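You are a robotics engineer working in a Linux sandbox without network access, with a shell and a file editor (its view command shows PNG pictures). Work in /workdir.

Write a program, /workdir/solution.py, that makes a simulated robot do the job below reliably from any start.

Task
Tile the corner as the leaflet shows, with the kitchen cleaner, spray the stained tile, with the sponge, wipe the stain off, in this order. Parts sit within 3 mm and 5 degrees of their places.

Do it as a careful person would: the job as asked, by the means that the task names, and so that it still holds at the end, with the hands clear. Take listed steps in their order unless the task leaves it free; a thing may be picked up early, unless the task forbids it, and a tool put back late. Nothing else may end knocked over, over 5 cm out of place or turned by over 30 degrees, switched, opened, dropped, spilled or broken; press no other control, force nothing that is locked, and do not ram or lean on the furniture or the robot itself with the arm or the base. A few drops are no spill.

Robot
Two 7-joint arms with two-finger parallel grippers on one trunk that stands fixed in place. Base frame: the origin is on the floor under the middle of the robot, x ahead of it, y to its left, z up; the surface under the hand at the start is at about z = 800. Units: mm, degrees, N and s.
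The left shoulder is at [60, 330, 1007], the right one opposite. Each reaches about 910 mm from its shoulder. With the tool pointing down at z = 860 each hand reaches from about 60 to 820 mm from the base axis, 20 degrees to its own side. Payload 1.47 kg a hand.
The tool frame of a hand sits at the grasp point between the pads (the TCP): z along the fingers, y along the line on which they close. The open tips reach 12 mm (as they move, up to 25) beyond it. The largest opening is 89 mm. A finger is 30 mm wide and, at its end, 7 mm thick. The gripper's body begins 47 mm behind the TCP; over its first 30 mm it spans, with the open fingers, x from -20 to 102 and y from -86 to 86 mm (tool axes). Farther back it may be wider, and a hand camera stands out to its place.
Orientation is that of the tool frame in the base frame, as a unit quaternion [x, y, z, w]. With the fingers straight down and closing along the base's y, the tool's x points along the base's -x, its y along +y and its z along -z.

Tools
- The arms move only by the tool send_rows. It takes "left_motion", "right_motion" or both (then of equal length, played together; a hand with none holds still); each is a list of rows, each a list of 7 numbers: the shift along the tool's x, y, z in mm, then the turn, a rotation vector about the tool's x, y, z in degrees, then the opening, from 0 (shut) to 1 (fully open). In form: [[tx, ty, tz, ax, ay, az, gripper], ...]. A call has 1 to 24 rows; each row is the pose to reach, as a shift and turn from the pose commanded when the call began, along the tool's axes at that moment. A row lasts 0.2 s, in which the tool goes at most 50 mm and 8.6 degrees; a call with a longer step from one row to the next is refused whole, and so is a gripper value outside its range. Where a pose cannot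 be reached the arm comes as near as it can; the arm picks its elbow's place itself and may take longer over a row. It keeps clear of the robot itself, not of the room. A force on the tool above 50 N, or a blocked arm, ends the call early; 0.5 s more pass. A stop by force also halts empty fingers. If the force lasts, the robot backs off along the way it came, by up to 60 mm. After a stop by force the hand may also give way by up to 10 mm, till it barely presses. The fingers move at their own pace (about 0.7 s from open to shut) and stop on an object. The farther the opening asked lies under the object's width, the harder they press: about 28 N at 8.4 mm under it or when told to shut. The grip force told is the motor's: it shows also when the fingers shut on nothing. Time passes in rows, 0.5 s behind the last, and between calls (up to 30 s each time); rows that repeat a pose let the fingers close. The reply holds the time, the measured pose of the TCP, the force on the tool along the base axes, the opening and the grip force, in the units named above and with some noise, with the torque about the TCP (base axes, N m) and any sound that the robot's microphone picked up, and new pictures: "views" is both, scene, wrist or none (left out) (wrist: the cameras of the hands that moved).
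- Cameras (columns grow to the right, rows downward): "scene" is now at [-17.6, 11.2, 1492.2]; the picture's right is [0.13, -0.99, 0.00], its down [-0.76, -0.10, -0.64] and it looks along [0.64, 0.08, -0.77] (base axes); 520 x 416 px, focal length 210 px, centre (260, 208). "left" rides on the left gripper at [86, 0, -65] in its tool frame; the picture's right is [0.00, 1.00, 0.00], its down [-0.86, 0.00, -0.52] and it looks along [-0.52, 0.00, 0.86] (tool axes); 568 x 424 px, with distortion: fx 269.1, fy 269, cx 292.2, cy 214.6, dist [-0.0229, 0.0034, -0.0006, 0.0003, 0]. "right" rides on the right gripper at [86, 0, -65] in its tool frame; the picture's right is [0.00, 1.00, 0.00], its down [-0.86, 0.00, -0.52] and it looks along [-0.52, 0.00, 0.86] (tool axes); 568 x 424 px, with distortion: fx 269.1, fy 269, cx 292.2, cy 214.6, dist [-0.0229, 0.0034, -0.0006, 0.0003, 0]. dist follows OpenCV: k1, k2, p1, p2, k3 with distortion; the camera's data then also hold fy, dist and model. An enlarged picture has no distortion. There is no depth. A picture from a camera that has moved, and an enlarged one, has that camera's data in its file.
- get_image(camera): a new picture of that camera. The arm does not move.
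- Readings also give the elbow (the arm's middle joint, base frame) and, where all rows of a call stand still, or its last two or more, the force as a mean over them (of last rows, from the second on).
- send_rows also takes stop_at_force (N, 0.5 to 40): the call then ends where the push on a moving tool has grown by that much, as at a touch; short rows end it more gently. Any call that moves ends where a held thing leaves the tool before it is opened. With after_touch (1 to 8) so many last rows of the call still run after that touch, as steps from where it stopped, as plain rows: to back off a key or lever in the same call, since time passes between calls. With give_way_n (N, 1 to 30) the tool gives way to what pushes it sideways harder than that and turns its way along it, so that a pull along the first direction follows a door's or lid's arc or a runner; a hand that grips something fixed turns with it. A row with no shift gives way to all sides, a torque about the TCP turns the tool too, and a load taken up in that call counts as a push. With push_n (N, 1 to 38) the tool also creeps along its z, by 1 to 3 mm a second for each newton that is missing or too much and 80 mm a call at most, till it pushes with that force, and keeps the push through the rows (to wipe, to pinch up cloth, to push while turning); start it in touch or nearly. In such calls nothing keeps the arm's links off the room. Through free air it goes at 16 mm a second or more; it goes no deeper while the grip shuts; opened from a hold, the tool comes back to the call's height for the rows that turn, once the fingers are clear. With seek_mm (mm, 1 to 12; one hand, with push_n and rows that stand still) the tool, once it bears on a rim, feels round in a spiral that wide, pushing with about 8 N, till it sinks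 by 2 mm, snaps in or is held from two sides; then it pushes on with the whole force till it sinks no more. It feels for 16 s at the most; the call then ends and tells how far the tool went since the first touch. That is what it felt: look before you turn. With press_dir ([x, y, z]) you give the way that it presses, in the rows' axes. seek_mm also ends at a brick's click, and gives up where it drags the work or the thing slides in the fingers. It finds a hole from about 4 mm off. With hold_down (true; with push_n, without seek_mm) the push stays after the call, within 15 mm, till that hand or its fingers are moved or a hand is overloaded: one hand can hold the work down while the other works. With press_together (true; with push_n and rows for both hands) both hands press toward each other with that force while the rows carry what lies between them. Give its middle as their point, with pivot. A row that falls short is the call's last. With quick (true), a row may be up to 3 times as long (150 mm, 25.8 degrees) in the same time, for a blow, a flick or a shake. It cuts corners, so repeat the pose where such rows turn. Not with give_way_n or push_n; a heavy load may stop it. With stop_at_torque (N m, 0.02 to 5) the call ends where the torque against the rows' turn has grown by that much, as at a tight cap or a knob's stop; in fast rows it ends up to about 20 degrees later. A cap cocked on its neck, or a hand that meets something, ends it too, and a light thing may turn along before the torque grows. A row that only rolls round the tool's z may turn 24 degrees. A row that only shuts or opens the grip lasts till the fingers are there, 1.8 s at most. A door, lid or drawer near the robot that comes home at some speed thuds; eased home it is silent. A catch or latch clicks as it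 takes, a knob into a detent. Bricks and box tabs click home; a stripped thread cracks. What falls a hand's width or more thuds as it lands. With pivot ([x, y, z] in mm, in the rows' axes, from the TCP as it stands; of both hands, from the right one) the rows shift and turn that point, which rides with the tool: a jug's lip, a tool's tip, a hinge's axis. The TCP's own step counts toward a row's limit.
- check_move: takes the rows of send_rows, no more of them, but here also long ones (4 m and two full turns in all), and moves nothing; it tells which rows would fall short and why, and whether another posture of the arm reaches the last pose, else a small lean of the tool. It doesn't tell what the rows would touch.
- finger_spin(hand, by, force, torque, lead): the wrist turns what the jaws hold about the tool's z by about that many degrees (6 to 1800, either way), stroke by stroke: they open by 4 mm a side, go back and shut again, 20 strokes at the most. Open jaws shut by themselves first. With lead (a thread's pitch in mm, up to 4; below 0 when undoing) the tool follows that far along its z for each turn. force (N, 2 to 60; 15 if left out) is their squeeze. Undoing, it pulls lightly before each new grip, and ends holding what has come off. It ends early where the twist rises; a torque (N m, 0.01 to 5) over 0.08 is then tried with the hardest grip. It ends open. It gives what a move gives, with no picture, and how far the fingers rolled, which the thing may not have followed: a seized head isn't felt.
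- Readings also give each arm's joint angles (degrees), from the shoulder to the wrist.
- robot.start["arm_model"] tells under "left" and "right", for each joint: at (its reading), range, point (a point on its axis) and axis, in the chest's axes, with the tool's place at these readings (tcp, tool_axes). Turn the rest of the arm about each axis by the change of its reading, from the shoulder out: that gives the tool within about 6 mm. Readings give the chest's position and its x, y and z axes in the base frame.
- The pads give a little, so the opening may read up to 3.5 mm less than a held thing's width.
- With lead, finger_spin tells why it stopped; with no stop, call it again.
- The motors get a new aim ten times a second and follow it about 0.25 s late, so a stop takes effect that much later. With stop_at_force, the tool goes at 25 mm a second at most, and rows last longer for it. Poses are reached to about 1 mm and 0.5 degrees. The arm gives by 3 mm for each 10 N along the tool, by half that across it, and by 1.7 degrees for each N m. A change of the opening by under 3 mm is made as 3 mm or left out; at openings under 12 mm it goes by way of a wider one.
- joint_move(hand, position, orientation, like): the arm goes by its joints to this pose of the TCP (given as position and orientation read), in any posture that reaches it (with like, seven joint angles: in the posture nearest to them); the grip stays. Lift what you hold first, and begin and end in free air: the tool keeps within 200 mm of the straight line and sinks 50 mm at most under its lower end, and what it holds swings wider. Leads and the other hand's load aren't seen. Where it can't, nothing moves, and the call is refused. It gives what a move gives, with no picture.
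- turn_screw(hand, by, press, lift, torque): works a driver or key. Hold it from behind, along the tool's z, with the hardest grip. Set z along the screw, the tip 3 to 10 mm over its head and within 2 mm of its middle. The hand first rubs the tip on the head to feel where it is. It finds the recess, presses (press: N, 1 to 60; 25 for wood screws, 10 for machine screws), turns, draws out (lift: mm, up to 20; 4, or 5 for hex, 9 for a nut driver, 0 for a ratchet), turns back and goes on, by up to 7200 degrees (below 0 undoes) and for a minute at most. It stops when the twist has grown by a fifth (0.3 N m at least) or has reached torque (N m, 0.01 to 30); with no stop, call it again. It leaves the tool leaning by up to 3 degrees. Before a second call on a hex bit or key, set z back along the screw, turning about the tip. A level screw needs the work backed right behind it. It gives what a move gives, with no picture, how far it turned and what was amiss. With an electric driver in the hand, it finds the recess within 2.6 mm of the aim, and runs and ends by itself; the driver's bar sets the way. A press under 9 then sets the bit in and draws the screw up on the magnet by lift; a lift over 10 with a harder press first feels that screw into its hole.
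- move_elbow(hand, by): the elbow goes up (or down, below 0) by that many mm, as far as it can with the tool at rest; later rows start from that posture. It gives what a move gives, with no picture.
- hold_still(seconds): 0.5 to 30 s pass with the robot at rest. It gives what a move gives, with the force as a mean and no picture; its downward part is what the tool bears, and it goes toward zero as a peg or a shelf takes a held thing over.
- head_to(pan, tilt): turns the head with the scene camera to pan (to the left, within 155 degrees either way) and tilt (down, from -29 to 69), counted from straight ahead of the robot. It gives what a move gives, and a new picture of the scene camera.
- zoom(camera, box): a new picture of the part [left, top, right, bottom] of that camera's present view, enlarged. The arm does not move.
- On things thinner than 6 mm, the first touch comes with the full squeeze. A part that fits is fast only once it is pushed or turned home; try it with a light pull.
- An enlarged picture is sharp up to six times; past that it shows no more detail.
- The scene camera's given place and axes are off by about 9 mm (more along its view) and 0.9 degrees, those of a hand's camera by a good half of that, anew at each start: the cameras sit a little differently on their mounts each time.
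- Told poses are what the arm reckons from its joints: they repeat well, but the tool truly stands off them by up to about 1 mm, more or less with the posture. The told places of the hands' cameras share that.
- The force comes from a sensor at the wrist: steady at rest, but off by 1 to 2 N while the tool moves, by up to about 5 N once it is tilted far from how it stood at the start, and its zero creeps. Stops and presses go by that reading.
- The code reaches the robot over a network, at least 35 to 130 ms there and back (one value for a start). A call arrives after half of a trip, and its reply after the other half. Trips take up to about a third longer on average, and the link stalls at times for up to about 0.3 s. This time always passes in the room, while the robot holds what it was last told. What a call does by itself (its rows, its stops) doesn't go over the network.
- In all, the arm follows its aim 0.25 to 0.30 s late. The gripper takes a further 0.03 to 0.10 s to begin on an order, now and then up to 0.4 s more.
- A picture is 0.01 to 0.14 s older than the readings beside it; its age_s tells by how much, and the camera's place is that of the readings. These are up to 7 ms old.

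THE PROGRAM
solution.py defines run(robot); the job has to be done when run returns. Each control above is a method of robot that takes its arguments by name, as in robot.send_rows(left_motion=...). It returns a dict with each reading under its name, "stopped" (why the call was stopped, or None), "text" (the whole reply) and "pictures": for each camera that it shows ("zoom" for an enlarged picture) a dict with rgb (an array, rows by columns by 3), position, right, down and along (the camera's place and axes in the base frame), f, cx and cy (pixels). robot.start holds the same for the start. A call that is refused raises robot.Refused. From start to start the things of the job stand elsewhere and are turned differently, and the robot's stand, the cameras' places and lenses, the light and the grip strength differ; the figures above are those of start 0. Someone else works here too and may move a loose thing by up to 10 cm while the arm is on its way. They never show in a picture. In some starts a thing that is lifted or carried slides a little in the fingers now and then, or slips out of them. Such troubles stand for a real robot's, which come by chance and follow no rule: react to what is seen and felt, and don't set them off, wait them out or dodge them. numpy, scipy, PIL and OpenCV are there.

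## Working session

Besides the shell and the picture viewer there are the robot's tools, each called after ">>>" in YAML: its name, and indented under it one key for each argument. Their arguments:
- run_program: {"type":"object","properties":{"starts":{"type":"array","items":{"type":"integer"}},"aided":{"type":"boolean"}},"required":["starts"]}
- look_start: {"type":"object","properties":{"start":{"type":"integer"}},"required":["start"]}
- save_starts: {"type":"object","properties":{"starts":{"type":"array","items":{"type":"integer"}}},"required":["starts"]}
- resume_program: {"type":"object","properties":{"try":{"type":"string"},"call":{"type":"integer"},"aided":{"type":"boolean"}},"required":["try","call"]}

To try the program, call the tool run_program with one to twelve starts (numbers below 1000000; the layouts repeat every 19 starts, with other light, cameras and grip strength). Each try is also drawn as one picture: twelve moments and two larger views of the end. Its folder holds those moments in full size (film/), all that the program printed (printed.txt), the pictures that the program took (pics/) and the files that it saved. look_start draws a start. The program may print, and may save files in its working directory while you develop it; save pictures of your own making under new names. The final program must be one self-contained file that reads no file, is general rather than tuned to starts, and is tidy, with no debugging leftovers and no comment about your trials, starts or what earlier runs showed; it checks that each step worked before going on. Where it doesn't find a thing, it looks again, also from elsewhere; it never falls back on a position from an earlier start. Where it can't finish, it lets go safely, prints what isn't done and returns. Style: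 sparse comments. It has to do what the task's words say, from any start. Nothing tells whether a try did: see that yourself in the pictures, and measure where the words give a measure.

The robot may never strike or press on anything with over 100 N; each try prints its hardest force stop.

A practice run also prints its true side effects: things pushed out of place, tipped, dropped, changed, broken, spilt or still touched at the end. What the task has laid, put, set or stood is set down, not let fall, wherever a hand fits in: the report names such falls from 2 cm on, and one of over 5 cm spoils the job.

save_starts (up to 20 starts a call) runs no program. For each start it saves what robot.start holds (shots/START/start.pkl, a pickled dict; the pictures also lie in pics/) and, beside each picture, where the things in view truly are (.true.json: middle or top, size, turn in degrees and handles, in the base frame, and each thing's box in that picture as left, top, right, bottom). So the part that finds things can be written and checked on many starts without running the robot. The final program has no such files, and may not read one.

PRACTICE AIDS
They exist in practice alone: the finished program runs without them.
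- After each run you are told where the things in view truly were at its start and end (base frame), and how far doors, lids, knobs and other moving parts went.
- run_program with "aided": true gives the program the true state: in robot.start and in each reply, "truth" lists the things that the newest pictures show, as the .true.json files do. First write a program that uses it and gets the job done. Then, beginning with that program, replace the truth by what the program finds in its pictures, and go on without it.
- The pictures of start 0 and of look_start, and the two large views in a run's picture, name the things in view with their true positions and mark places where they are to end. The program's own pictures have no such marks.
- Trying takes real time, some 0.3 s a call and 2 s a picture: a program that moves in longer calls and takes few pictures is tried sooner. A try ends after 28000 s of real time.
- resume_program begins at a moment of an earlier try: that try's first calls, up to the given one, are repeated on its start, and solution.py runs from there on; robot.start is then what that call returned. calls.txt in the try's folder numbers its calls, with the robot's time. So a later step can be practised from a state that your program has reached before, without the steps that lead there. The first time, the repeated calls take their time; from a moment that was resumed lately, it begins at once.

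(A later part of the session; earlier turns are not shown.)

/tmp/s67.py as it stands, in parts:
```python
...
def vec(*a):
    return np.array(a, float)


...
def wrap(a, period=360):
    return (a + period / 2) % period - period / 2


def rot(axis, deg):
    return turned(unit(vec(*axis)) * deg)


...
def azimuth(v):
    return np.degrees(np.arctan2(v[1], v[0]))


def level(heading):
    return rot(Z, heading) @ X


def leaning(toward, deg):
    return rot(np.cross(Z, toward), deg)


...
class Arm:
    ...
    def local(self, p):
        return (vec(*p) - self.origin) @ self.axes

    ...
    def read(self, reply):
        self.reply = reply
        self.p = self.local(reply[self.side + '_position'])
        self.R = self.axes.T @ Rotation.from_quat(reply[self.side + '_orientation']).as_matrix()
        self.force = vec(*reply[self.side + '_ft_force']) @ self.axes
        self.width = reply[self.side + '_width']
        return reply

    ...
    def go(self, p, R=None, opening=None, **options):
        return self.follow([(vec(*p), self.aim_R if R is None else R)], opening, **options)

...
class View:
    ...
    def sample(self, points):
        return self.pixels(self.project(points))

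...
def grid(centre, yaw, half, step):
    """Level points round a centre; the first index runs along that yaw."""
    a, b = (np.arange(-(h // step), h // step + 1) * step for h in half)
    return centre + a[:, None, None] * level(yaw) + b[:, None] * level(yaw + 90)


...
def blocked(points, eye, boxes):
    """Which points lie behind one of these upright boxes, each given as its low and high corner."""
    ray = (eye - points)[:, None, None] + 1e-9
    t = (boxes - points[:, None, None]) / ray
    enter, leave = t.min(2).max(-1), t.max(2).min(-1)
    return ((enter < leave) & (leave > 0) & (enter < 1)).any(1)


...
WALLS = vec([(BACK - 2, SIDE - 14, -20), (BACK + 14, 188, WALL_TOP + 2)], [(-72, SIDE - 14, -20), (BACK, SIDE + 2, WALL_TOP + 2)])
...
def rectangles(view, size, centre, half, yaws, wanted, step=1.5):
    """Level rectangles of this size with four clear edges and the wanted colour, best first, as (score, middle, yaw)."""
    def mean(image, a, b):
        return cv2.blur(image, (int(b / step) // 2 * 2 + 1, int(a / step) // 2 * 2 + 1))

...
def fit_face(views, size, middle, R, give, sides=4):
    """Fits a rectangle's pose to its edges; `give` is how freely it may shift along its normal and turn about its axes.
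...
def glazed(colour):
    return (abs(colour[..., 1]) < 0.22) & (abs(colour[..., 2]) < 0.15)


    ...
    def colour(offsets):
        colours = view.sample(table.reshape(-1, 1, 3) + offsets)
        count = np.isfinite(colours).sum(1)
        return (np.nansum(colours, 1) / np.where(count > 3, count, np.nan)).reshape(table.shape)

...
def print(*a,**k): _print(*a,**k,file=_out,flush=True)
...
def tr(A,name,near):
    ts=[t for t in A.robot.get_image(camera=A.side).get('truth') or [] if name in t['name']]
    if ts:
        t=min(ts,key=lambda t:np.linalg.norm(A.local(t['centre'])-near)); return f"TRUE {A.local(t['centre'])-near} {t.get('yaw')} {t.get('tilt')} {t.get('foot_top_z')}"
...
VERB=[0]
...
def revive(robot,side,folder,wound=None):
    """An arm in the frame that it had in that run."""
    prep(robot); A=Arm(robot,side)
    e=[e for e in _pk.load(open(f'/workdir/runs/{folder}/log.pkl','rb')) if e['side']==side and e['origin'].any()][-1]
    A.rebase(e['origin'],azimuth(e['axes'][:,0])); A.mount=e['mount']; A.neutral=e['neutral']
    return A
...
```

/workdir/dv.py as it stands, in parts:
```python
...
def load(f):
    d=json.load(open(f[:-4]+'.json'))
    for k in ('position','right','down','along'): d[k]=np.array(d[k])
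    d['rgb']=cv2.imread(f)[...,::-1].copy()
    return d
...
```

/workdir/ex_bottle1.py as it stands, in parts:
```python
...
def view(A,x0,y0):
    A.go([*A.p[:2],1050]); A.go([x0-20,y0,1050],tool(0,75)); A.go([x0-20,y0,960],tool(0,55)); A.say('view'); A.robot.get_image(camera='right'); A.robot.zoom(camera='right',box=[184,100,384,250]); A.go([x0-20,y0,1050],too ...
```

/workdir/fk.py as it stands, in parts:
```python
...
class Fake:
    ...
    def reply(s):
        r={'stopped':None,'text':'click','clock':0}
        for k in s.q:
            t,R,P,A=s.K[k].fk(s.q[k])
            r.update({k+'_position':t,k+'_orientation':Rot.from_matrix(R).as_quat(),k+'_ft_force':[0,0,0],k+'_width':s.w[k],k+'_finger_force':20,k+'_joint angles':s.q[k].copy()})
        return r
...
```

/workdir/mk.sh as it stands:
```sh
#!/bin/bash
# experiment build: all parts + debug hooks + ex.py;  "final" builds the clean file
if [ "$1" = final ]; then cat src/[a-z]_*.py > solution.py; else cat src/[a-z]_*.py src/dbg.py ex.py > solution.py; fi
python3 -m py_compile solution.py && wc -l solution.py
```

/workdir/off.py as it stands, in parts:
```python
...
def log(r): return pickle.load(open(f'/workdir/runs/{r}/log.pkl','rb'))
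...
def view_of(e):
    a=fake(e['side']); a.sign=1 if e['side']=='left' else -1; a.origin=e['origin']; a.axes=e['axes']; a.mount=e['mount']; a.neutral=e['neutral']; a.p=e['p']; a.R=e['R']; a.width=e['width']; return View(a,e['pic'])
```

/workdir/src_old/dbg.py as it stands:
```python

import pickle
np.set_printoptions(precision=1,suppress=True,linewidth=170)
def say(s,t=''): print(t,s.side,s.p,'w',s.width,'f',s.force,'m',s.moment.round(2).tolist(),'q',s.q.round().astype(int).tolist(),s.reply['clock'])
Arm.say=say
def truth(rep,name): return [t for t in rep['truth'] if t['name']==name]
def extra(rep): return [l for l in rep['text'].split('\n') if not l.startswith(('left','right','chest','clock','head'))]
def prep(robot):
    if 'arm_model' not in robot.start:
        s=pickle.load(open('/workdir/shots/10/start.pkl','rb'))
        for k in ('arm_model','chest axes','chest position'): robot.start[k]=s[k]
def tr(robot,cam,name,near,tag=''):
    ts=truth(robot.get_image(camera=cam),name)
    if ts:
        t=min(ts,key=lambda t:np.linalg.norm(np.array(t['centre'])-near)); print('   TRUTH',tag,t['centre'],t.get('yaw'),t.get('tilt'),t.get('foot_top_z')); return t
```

View /workdir/v/a.png

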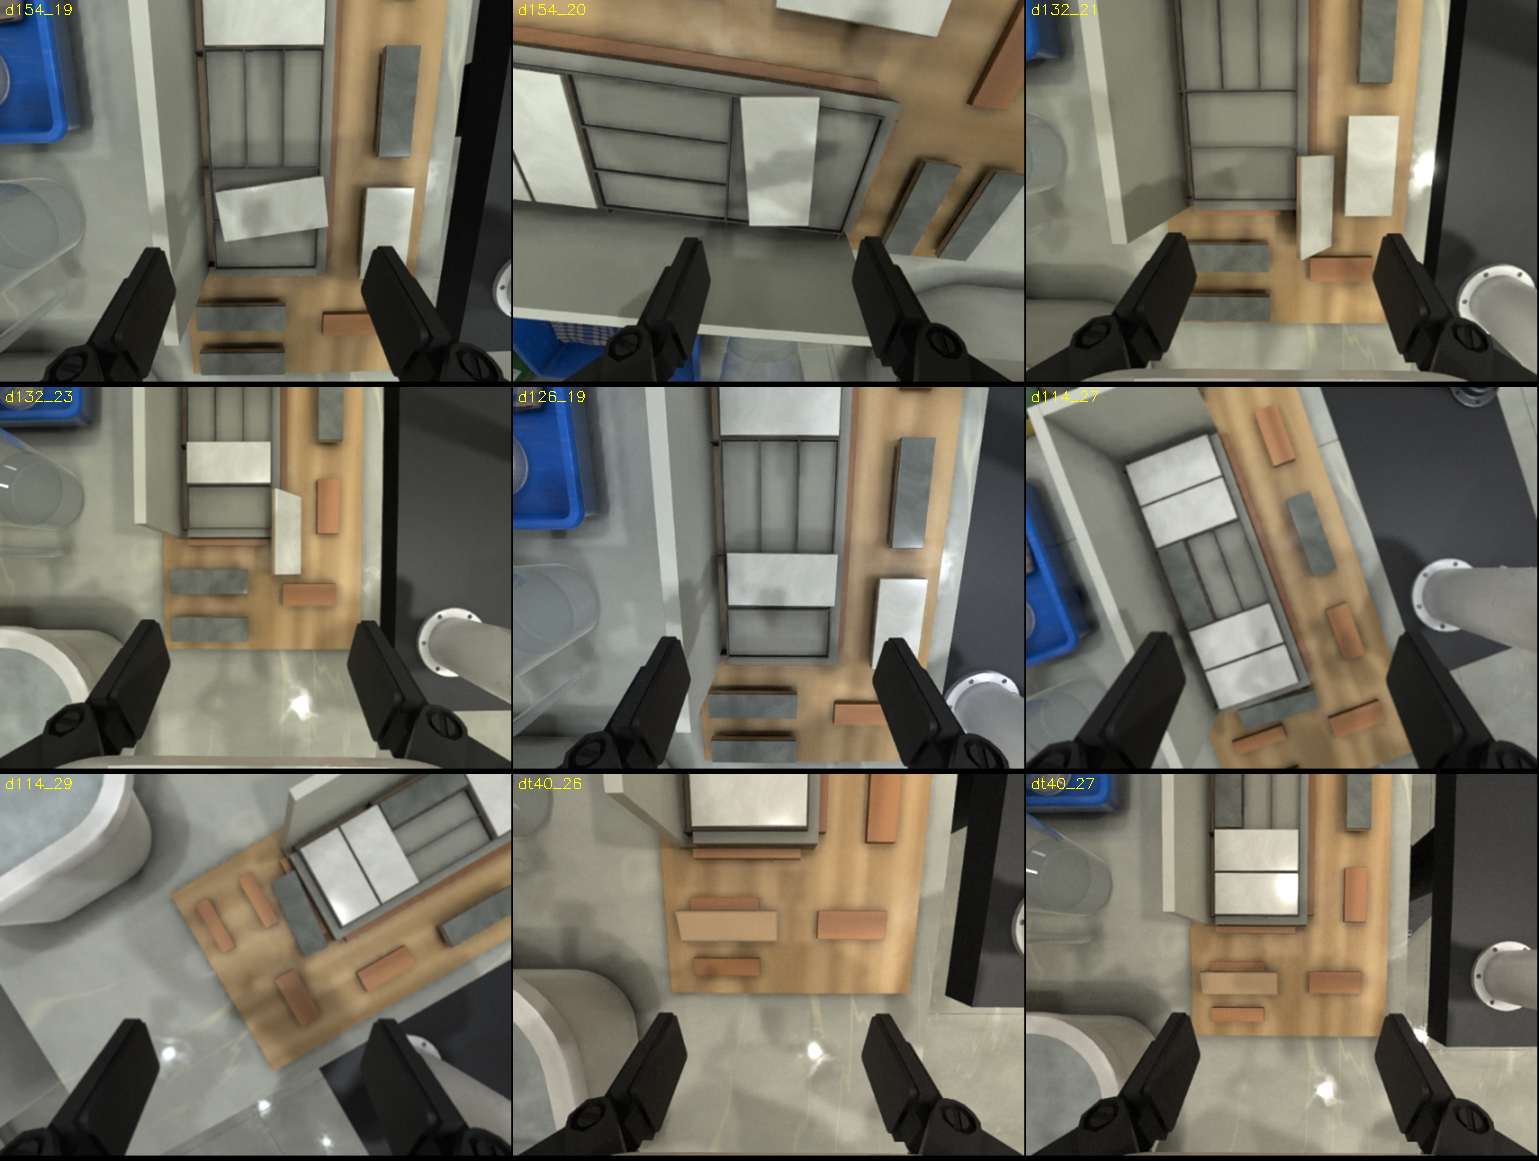

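```bash
cd /workdir; cat > t_col.py <<'EOF'
exec(open('off.py').read())
import collections
for r in sorted(glob.glob('runs/073_*')+glob.glob('runs/064_*')):
    L=pickle.load(open(r+'/log.pkl','rb')); out=collections.defaultdict(list)
    for e in L:
        if not e['origin'].any() or e['tag']!='pick_tile' or not e['truth']: continue
        v=view_of(e); A=v.arm; ps=[]
        for t in e['truth']:
            if 'floor tile' in t['name']:
                p=A.local(t['centre'])+Z*5; ps.append(p)
                c=v.sample(grid(p,t['yaw'],(40,10),4))
                if np.isfinite(c).all() and not blocked(p[None],v.eye,WALLS)[0]: out[t['name'][0]].append(np.median(c,(0,1))-A.neutral)
        for p,yaw in [(Y*87,0),(Y*145,0),(X*0,90),(-X*38.7,90),(-Y*87,0)]:
            c=v.sample(grid(p*1.,yaw,(40,10),4))
            if np.isfinite(c).all() and all(np.linalg.norm((p-q)[:2])>30 for q in ps) and not blocked(p[None]*1.,v.eye,WALLS)[0]: out['c'].append(np.median(c,(0,1))-A.neutral)
    print(r[-3:],*[f"{k}:{np.percentile(np.array(out[k])[:,0],[0,50,100])} rb{np.percentile(np.array(out[k])[:,1],[0,100])}" for k in 'wgc' if out[k]])
EOF
python3 t_col.py 2>&1 | sed 's/  */ /g'
```

```text
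115 w:[0.19 0.47 0.54] rb[-0.05 -0.01] g:[-0.38 -0.22 -0.13] rb[-0.07 -0.05] c:[-0.05 0.03 0.15] rb[0. 0.01]
116 w:[0.01 0.41 0.57] rb[-0.05 -0.01] g:[-0.45 -0.22 -0.05] rb[-0.07 -0.04] c:[-0.16 0.03 0.1 ] rb[0. 0.01]
119 w:[0.15 0.4 0.46] rb[-0.04 -0.02] g:[-0.56 -0.31 -0.2 ] rb[-0.06 -0.04] c:[-0.13 0.01 0.06] rb[0. 0.01]
126 w:[0.18 0.43 0.53] rb[-0.04 -0.01] g:[-0.35 -0.16 -0.09] rb[-0.06 -0.04] c:[-0.12 0.03 0.13] rb[-0. 0.01]
128 w:[0.2 0.44 0.62] rb[-0.04 -0.02] g:[-0.64 -0.18 -0.05] rb[-0.06 -0.04] c:[-0.02 0.05 0.21] rb[0. 0.01]
132 w:[0.32 0.49 0.65] rb[-0.05 -0.01] g:[-0.16 -0.04 0.04] rb[-0.06 -0.05] c:[-0.03 0.12 0.22] rb[0. 0.01]
133 w:[0.14 0.4 0.55] rb[-0.04 -0.02] g:[-0.49 -0.3 -0.16] rb[-0.06 -0.04] c:[-0.14 -0.01 0.08] rb[0. 0.01]
145 w:[0.1 0.44 0.55] rb[-0.04 -0.01] g:[-0.37 -0.19 -0.05] rb[-0.07 -0.04] c:[-0.11 0.07 0.16] rb[0. 0.01]
152 w:[0.21 0.49 0.63] rb[-0.06 -0.02] g:[-0.46 -0.18 -0.01] rb[-0.07 -0.04] c:[-0.07 0.09 0.2 ] rb[0. 0.01]
153 w:[-0.08 0.38 0.56] rb[-0.03 -0.01] g:[-0.4 -0.2 -0.04] rb[-0.06 -0.04] c:[-0.23 -0.01 0.1 ] rb[0. 0.01]
154 w:[0.12 0.42 0.6 ] rb[-0.04 -0.01] g:[-0.39 -0.21 -0.07] rb[-0.06 -0.03] c:[-0.17 0.02 0.16] rb[-0. 0.01]
156 w:[0.11 0.42 0.52] rb[-0.03 -0.02] g:[-0.62 -0.25 -0.12] rb[-0.05 -0.04] c:[-0.06 -0. 0.09] rb[0. 0.01]
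160 w:[0.39 0.42 0.43] rb[-0.04 -0.04] c:[-0.01 -0.01 -0.01] rb[0.01 0.01]
165 w:[0.17 0.46 0.55] rb[-0.04 -0.02] g:[-0.36 -0.23 -0.12] rb[-0.06 -0.04] c:[-0.1 0.04 0.11] rb[0. 0.01]
168 w:[0.09 0.47 0.55] rb[-0.04 -0.01] g:[-0.5 -0.21 -0.05] rb[-0.06 -0.04] c:[-0.04 0.09 0.17] rb[0. 0.01]
169 w:[0.21 0.48 0.57] rb[-0.05 -0.02] g:[-0.33 -0.17 -0.06] rb[-0.06 -0.04] c:[-0.18 0.06 0.14] rb[0. 0.01]
```

```bash
cd /workdir; cat > t_stray.py <<'EOF'
exec(open('off.py').read())
WHITE, GREY = (113, 55), (113, 35.7)
def tile_glaze(colour):
    return glazed(colour) & ((colour[..., 1] < -0.02) | (colour[..., 0] > 0.25))
def tilted_faces(view, size, centre, half):
    faces=[]
    for near, wide in product((0.94, 1.03), (1, 0.8, 0.62, 0.45)):
        for score, p, yaw in rectangles(view, (size[0] * near, size[1] * near * wide), centre, half, range(0, 180, 6), tile_glaze, 2)[:5]:
            if score<0.4: continue
            ray, across = view.eye - p, level(yaw + 90)
            facing = np.arctan2(ray @ across, ray[2])
            for way in (1, -1):
                roll = np.degrees(facing + way * np.arccos(wide * np.cos(facing)))
                faces.append((*fit_face([view], size, view.eye - ray / near, leaning(across, roll) @ rot(Z, yaw), (10, 10, 10, 30)),score,near,wide))
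    return sorted(faces,key=lambda f:-f[2].mean())
if __name__=='__main__':
  for r,ii,size,near in [('073_start154',(19,20),WHITE,(0,87)),('064_start132',(21,23),WHITE,(-49,165)),('064_start126',(19,),WHITE,(0,87)),('052_start114',(27,29),GREY,(-33,175))]:
    L=pickle.load(open(f'runs/{r}/log.pkl','rb'))
    for i in ii:
        v=view_of(L[i]); t0=time.time(); F=tilted_faces(v,size,vec(*near,5),(110,110)); print(r,i,round(time.time()-t0,1),len(F))
        T=[t for t in L[i]['truth'] if 'floor tile' in t['name']]; shown=[]
        for p,R,sh,sc,n,w in F:
            if sh.mean()<0.55 or any(np.linalg.norm(p-q)<4 for q in shown): continue
            shown.append(p); c=p-R[:,2]*5
            t=min(T,key=lambda t:np.linalg.norm(v.arm.local(t['centre'])-c))
            print('  ',p.round(0),sh,round(sc,2),n,w,'err',(c-v.arm.local(t['centre'])).round(1),'yaw',round(wrap(azimuth(R[:,0])-t['yaw'],180),1),'tilt',round(np.degrees(np.arccos(R[2,2])),1),t['tilt'])
EOF
python3 t_stray.py 2>&1 | sed 's/  */ /g'
```

```text
073_start154 19 2.0 12
 [ -7. 101. 15.] [1. 1. 1. 1.] 0.49 0.94 1 err [ 0.5 -0.5 -0.3] yaw 0.5 tilt 1.1 0
073_start154 20 2.3 20
 [ -7. 101. 15.] [1. 1. 1. 1.] 0.45 0.94 1 err [ 0.4 -0.4 -0.1] yaw 0.1 tilt 0.4 0
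 [-10. 102. 26.] [0.25 0.5 1. 0.93] 0.52 1.03 0.8 err [-1.9 -1.2 11.6] yaw 0.1 tilt 20.2 0
 [ 1. 65. -18.] [0.25 1. 1. 0.14] 0.44 0.94 0.62 err [ 9.1 -31.9 -30. ] yaw -2.7 tilt 69.7 0
064_start132 21 2.3 24
 [-142. 139. -6.] [1. 1. 1. 1.] 0.87 0.94 1 err [ 0.4 -0.2 0. ] yaw 0.1 tilt 1.1 0
 [-82. 182. 4.] [1. 1. 1. 1.] 0.87 0.94 0.8 err [ 0.9 -1.2 2.7] yaw 0.2 tilt 43.1 45
 [-82. 182. -14.] [0.12 1. 0.93 1. ] 0.87 0.94 0.8 err [ -5.7 -0.1 -14.9] yaw -0.3 tilt 51.9 45
 [-80. 182. -3.] [0.12 1. 0.86 1. ] 0.86 1.03 0.62 err [-4.7 -0.5 -4.4] yaw -0.2 tilt 53.9 45
 [-75. 180. 42.] [0.25 1. 0.64 1. ] 0.61 1.03 0.45 err [-0. -2.2 41.9] yaw -0.1 tilt 62.0 45
 [-142. 139. -11.] [0.12 0.5 1. 1. ] 0.87 0.94 1 err [-2.2 -0.6 -3.8] yaw -0.1 tilt 31.3 0
 [-138. 140. 1.] [0.12 0.5 1. 1. ] 0.59 1.03 0.8 err [1.4 0.6 8.4] yaw 0.2 tilt 39.4 0
064_start132 23 2.5 34
 [-0. 89. 10.] [1. 1. 1. 1.] 0.75 0.94 1 err [0.2 0.5 0.1] yaw 0.1 tilt 2.5 0
 [-82. 183. 4.] [1. 1. 1. 1.] 0.79 0.94 0.8 err [2.1 0.2 3.6] yaw -0.1 tilt 43.3 45
 [-0. 87. 2.] [1. 0.25 1. 1. ] 0.42 0.94 0.8 err [-0. -4.7 -7. ] yaw -0.1 tilt 40.0 0
 [-82. 183. -19.] [1. 0.25 1. 1. ] 0.56 0.94 0.45 err [ -5.3 0.8 -19. ] yaw -0.3 tilt 50.9 45
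 [ 31. 248. 1.] [1. 0.38 1. 0.86] 0.47 1.03 0.45 err [0.5 2.3 8.6] yaw -0.2 tilt 53.5 0
 [-81. 183. -10.] [1. 0.12 1. 1. ] 0.79 0.94 0.8 err [ -4.5 0.5 -10.5] yaw -0.1 tilt 52.3 45
 [-0. 92. 14.] [0.12 1. 1. 0.93] 0.85 1.03 1 err [0.2 0.2 5.3] yaw -0.5 tilt 45.9 0
 [-79. 183. 10.] [1. 0.12 0.93 1. ] 0.66 1.03 0.8 err [-2.6 0.1 10.1] yaw -0.2 tilt 55.3 45
 [ 32. 249. -4.] [1. 0.25 1. 0.79] 0.54 0.94 0.45 err [0.9 2.5 3.8] yaw -0.1 tilt 52.7 0
 [ 33. 252. -22.] [1. 0.25 1. 0.79] 0.47 1.03 0.45 err [ 2.1 -1.9 -15. ] yaw -0.1 tilt 44.1 0
 [ 32. 252. -18.] [0.12 1. 0.86 1. ] 0.77 0.94 0.62 err [ 1.8 -2.1 -10.9] yaw -0.1 tilt 44.7 0
064_start126 19 2.0 12
 [-3. 81. 15.] [1. 1. 1. 1.] 0.54 0.94 1 err [-0.1 -0.5 0.2] yaw -0.4 tilt 2.7 0
 [-5. 79. 26.] [0.75 0.88 1. 0.93] 0.5 1.03 0.62 err [-2.6 -3. 11.1] yaw -0.4 tilt 7.4 0
 [-4. 91. 17.] [1. 0.38 1. 0. ] 0.43 1.03 0.45 err [-1.3 7. 3. ] yaw -3.4 tilt 38.0 0
 [-1. 78. 20.] [0.25 0.25 1. 0.86] 0.5 1.03 0.62 err [ 1.3 -0.8 5.7] yaw -0.3 tilt 25.2 0
052_start114 27 2.9 34
 [-15. 211. -11.] [1. 1. 0.93 1. ] 0.72 0.94 1 err [-0.7 1.5 -2.7] yaw 0.9 tilt 16.7 16
 [-5. 60. -1.] [0.5 1. 1. 1. ] 0.41 1.03 0.45 err [ -5. -21.3 -5.9] yaw -0.3 tilt 94.8 0
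 [-14. 218. -24.] [0.25 1. 1. 1. ] 0.75 0.94 0.8 err [ 0.7 14. -12.3] yaw 0.5 tilt 73.2 16
 [-16. 201. 6.] [0.38 1. 0.93 0.93] 0.46 1.03 0.45 err [-1.6 -2.4 17.6] yaw 0.9 tilt 78.1 16
 [-24. 68. 102.] [1. 1. 1. 0.21] 0.46 1.03 1 err [-26.2 -18.5 92.6] yaw 3.6 tilt 30.0 0
 [-25. 67. 106.] [1. 1. 1. 0.21] 0.46 1.03 1 err [-27.4 -18.9 96.9] yaw 3.8 tilt 31.0 0
 [ 8. 115. 16.] [0.12 1. 1. 1. ] 0.42 1.03 0.62 err [ 8.1 23.6 9.4] yaw 6.9 tilt 70.1 0
 [-40. 116. 9.] [1. 1. 1. 0.07] 0.41 0.94 1 err [-39.8 -28.2 -0.8] yaw -89.7 tilt 2.1 0
 [-16. 205. -1.] [1. 0.12 1. 0.93] 0.57 1.03 0.8 err [-1. 1.6 10.4] yaw 0.5 tilt 76.9 16
 [ 39. 116. 9.] [1. 1. 0. 1.] 0.45 1.03 0.62 err [ 39.1 -28. -1. ] yaw -89.2 tilt 4.2 0
 [ -1. 114. 16.] [1. 0.25 0.79 0.71] 0.52 1.03 0.45 err [-1.2 23.5 9. ] yaw -4.3 tilt 69.5 0
052_start114 29 3.6 50
 [-14. 211. -10.] [1. 1. 1. 1.] 0.77 0.94 1 err [ 0.2 1.4 -2. ] yaw -0.4 tilt 14.5 16
 [ 2. 72. -78.] [1. 0.62 0.71 0.79] 0.51 1.03 0.45 err [ 2.7 -10.2 -86.3] yaw 4.6 tilt 56.3 0
 [ 43. 112. -3.] [1. 1. 0. 1.] 0.45 0.94 0.62 err [ 42.9 25.1 -13. ] yaw 88.5 tilt 7.2 0
 [ 37. 120. 16.] [1. 1. 0. 1.] 0.48 1.03 0.62 err [ 37.2 -23.8 5.9] yaw -89.4 tilt 1.5 0
 [ -6. 191. 114.] [0.75 1. 0.14 0.86] 0.43 1.03 0.8 err [ -9.3 45.7 105.5] yaw -16.2 tilt 42.8 0
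 [ 6. 117. 10.] [1. 0.25 0.79 0.71] 0.51 1.03 0.45 err [ 5.8 26.5 7.1] yaw -3.4 tilt 112.5 0
 [ -3. 128. 76.] [0.5 1. 1. 0.21] 0.46 1.03 1 err [ -5.6 -18. 66.7] yaw -19.8 tilt 38.4 0
 [ -4. 181. 92.] [0.5 1. 1. 0.14] 0.49 1.03 1 err [-7.3 35.4 83.1] yaw -18.7 tilt 39.0 0
 [-13. 212. 2.] [1. 0.88 0.21 0.29] 0.42 0.94 0.45 err [1.2 5. 9.8] yaw -2.9 tilt 12.9 16
 [ -7. 156. 28.] [1. 1. 0.07 0.14] 0.49 1.03 1 err [-4.2 11.3 17.8] yaw 0.4 tilt 27.1 0
```

```bash
cd /workdir; cat > ex.py <<'EOF'
def run(robot):
    A=revive(robot,'right','073_start160'); A.opening=0; VERB[0]=1
    print(A.p,A.force,tr(A,'white',vec(0,-145,5)))
    try:
        A.go(vec(6,-148.6,A.p[2]),push_n=7)
    except Exception as e: print(repr(e))
    print(A.reply['text'][:600]); print(A.p,A.force,tr(A,'white',vec(0,-145,5)))
EOF
./mk.sh
```

```text
1402 solution.py
```

>>> resume_program:
  try: "073_start160"
  call: 103
  aided: true

```text
start 160: the program ran to its end; ended at 186 s after 3 calls; force stops 0; side effects: tile floor is still touched; picture: runs/074_start160/film.png
truly, at the start (base frame, mm): white floor tile middle [335.0, 285.0, 824.0], turned 0.0 degrees; white floor tile middle [308.0, 155.0, 824.0], turned -90.0 degrees; white floor tile middle [308.0, -139.0, 824.0], turned -90.0 degrees; white floor tile middle [308.0, -286.0, 824.0], turned -90.0 degrees; grey floor tile middle [482.0, 265.0, 824.0], turned 0.0 degrees; grey floor tile middle [482.0, 335.0, 824.0], turned 0.0 degrees; grey floor tile middle [308.0, 8.0, 824.0], turned -90.0 degrees; skirting tile middle [529.0, -286.0, 863.0], turned -90.0 degrees; stained tile middle [385.0, -286.0, 863.0], turned -90.0 degrees; skirting tile middle [433.0, -286.0, 863.0], turned -90.0 degrees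; skirting tile middle [481.0, -286.0, 863.0], turned -90.0 degrees; kitchen cleaner middle [838.0, -420.0, 935.0], turned -74.0 degrees; sponge middle [725.0, -333.0, 816.0]; corner panel middle [456.0, 10.0, 873.0], turned -90.0 degrees; tiling leaflet middle [469.0, -625.0, 933.0], turned -110.0 degrees; tiling board middle [405.0, -10.0, 816.0], turned -90.0 degrees
truly, at the end (base frame, mm): white floor tile middle [335.0, 285.0, 824.0], turned 0.0 degrees; white floor tile middle [308.0, 155.0, 824.0], turned -90.0 degrees; white floor tile middle [308.0, -139.0, 824.0], turned -90.0 degrees; white floor tile middle [450.0, -129.0, 840.0], turned 0.0 degrees; grey floor tile middle [482.0, 265.0, 824.0], turned 0.0 degrees; grey floor tile middle [482.0, 335.0, 824.0], turned 0.0 degrees; grey floor tile middle [308.0, 8.0, 824.0], turned -90.0 degrees; skirting tile middle [529.0, -286.0, 863.0], turned -90.0 degrees; stained tile middle [385.0, -286.0, 863.0], turned -90.0 degrees; skirting tile middle [433.0, -286.0, 863.0], turned -90.0 degrees; skirting tile middle [481.0, -286.0, 863.0], turned -90.0 degrees; kitchen cleaner middle [838.0, -420.0, 935.0], turned -74.0 degrees; sponge middle [725.0, -333.0, 816.0]; corner panel middle [456.0, 10.0, 873.0], turned -90.0 degrees; tiling board middle [405.0, -10.0, 816.0], turned -90.0 degrees; plastic tray middle [760.0, -90.0, 826.0], turned -90.0 degrees
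truly, parts that move: blue nozzle turns from 0 (shut) to 90 (open) degrees: 0 at the start, 0 to 0 on the way, 0 at the end
```

```bash
cd /workdir; d=$(ls -d runs/* | tail -1); echo $d; sed 's/  */ /g' $d/dbg.txt | cut -c1-600
```

```text
runs/074_start160
[ 10.7 -149.1 37.5] [ 3.5 -0.4 7. ] TRUE [3. 0.2 2.4] 1.0 3 [835.0, 850.0]
 . False [ 4. -149.1 34.5] F [ 2.2 -1.4 4.5] w 0.0 M [-0.06, -0.04, 0.02]
clock: 186.1
left_position: [298.6, 451.0, 1198.6]
left_orientation: [0.71, -0.705, 0.001, 0.002]
left_ft_force: [-0.1, 0.2, 0.0]
left_moment: [-0.03, -0.01, 0.01]
left_width: 88.8
left_finger_force: 0.0
left_joint angles: [29.4, -42.5, -27.8, 106.8, -19.4, 111.1, -88.6]
left_elbow: [-71.1, 431.9, 1254.0]
right_position: [455.0, -133.3, 869.1]
right_orientation: [0.706, 0.708, 0.002, -0.001]
right_ft_force: [2.2, -1.4, 4.5]
right_moment: [-0.06, -0.04, 0.02]
right_width: 0.0
right_finger_force: 21.1
right_joint angles: [29.4, 2.3, -2.9, 131.7, 0.3, 45.9, -63.8]
right_elbow: [117.0, -301.0, 129
[ 4. -149.1 34.5] [ 2.2 -1.4 4.5] TRUE [-1. 0.2 0.4] 0.0 0 [835.0, 845.0]
```

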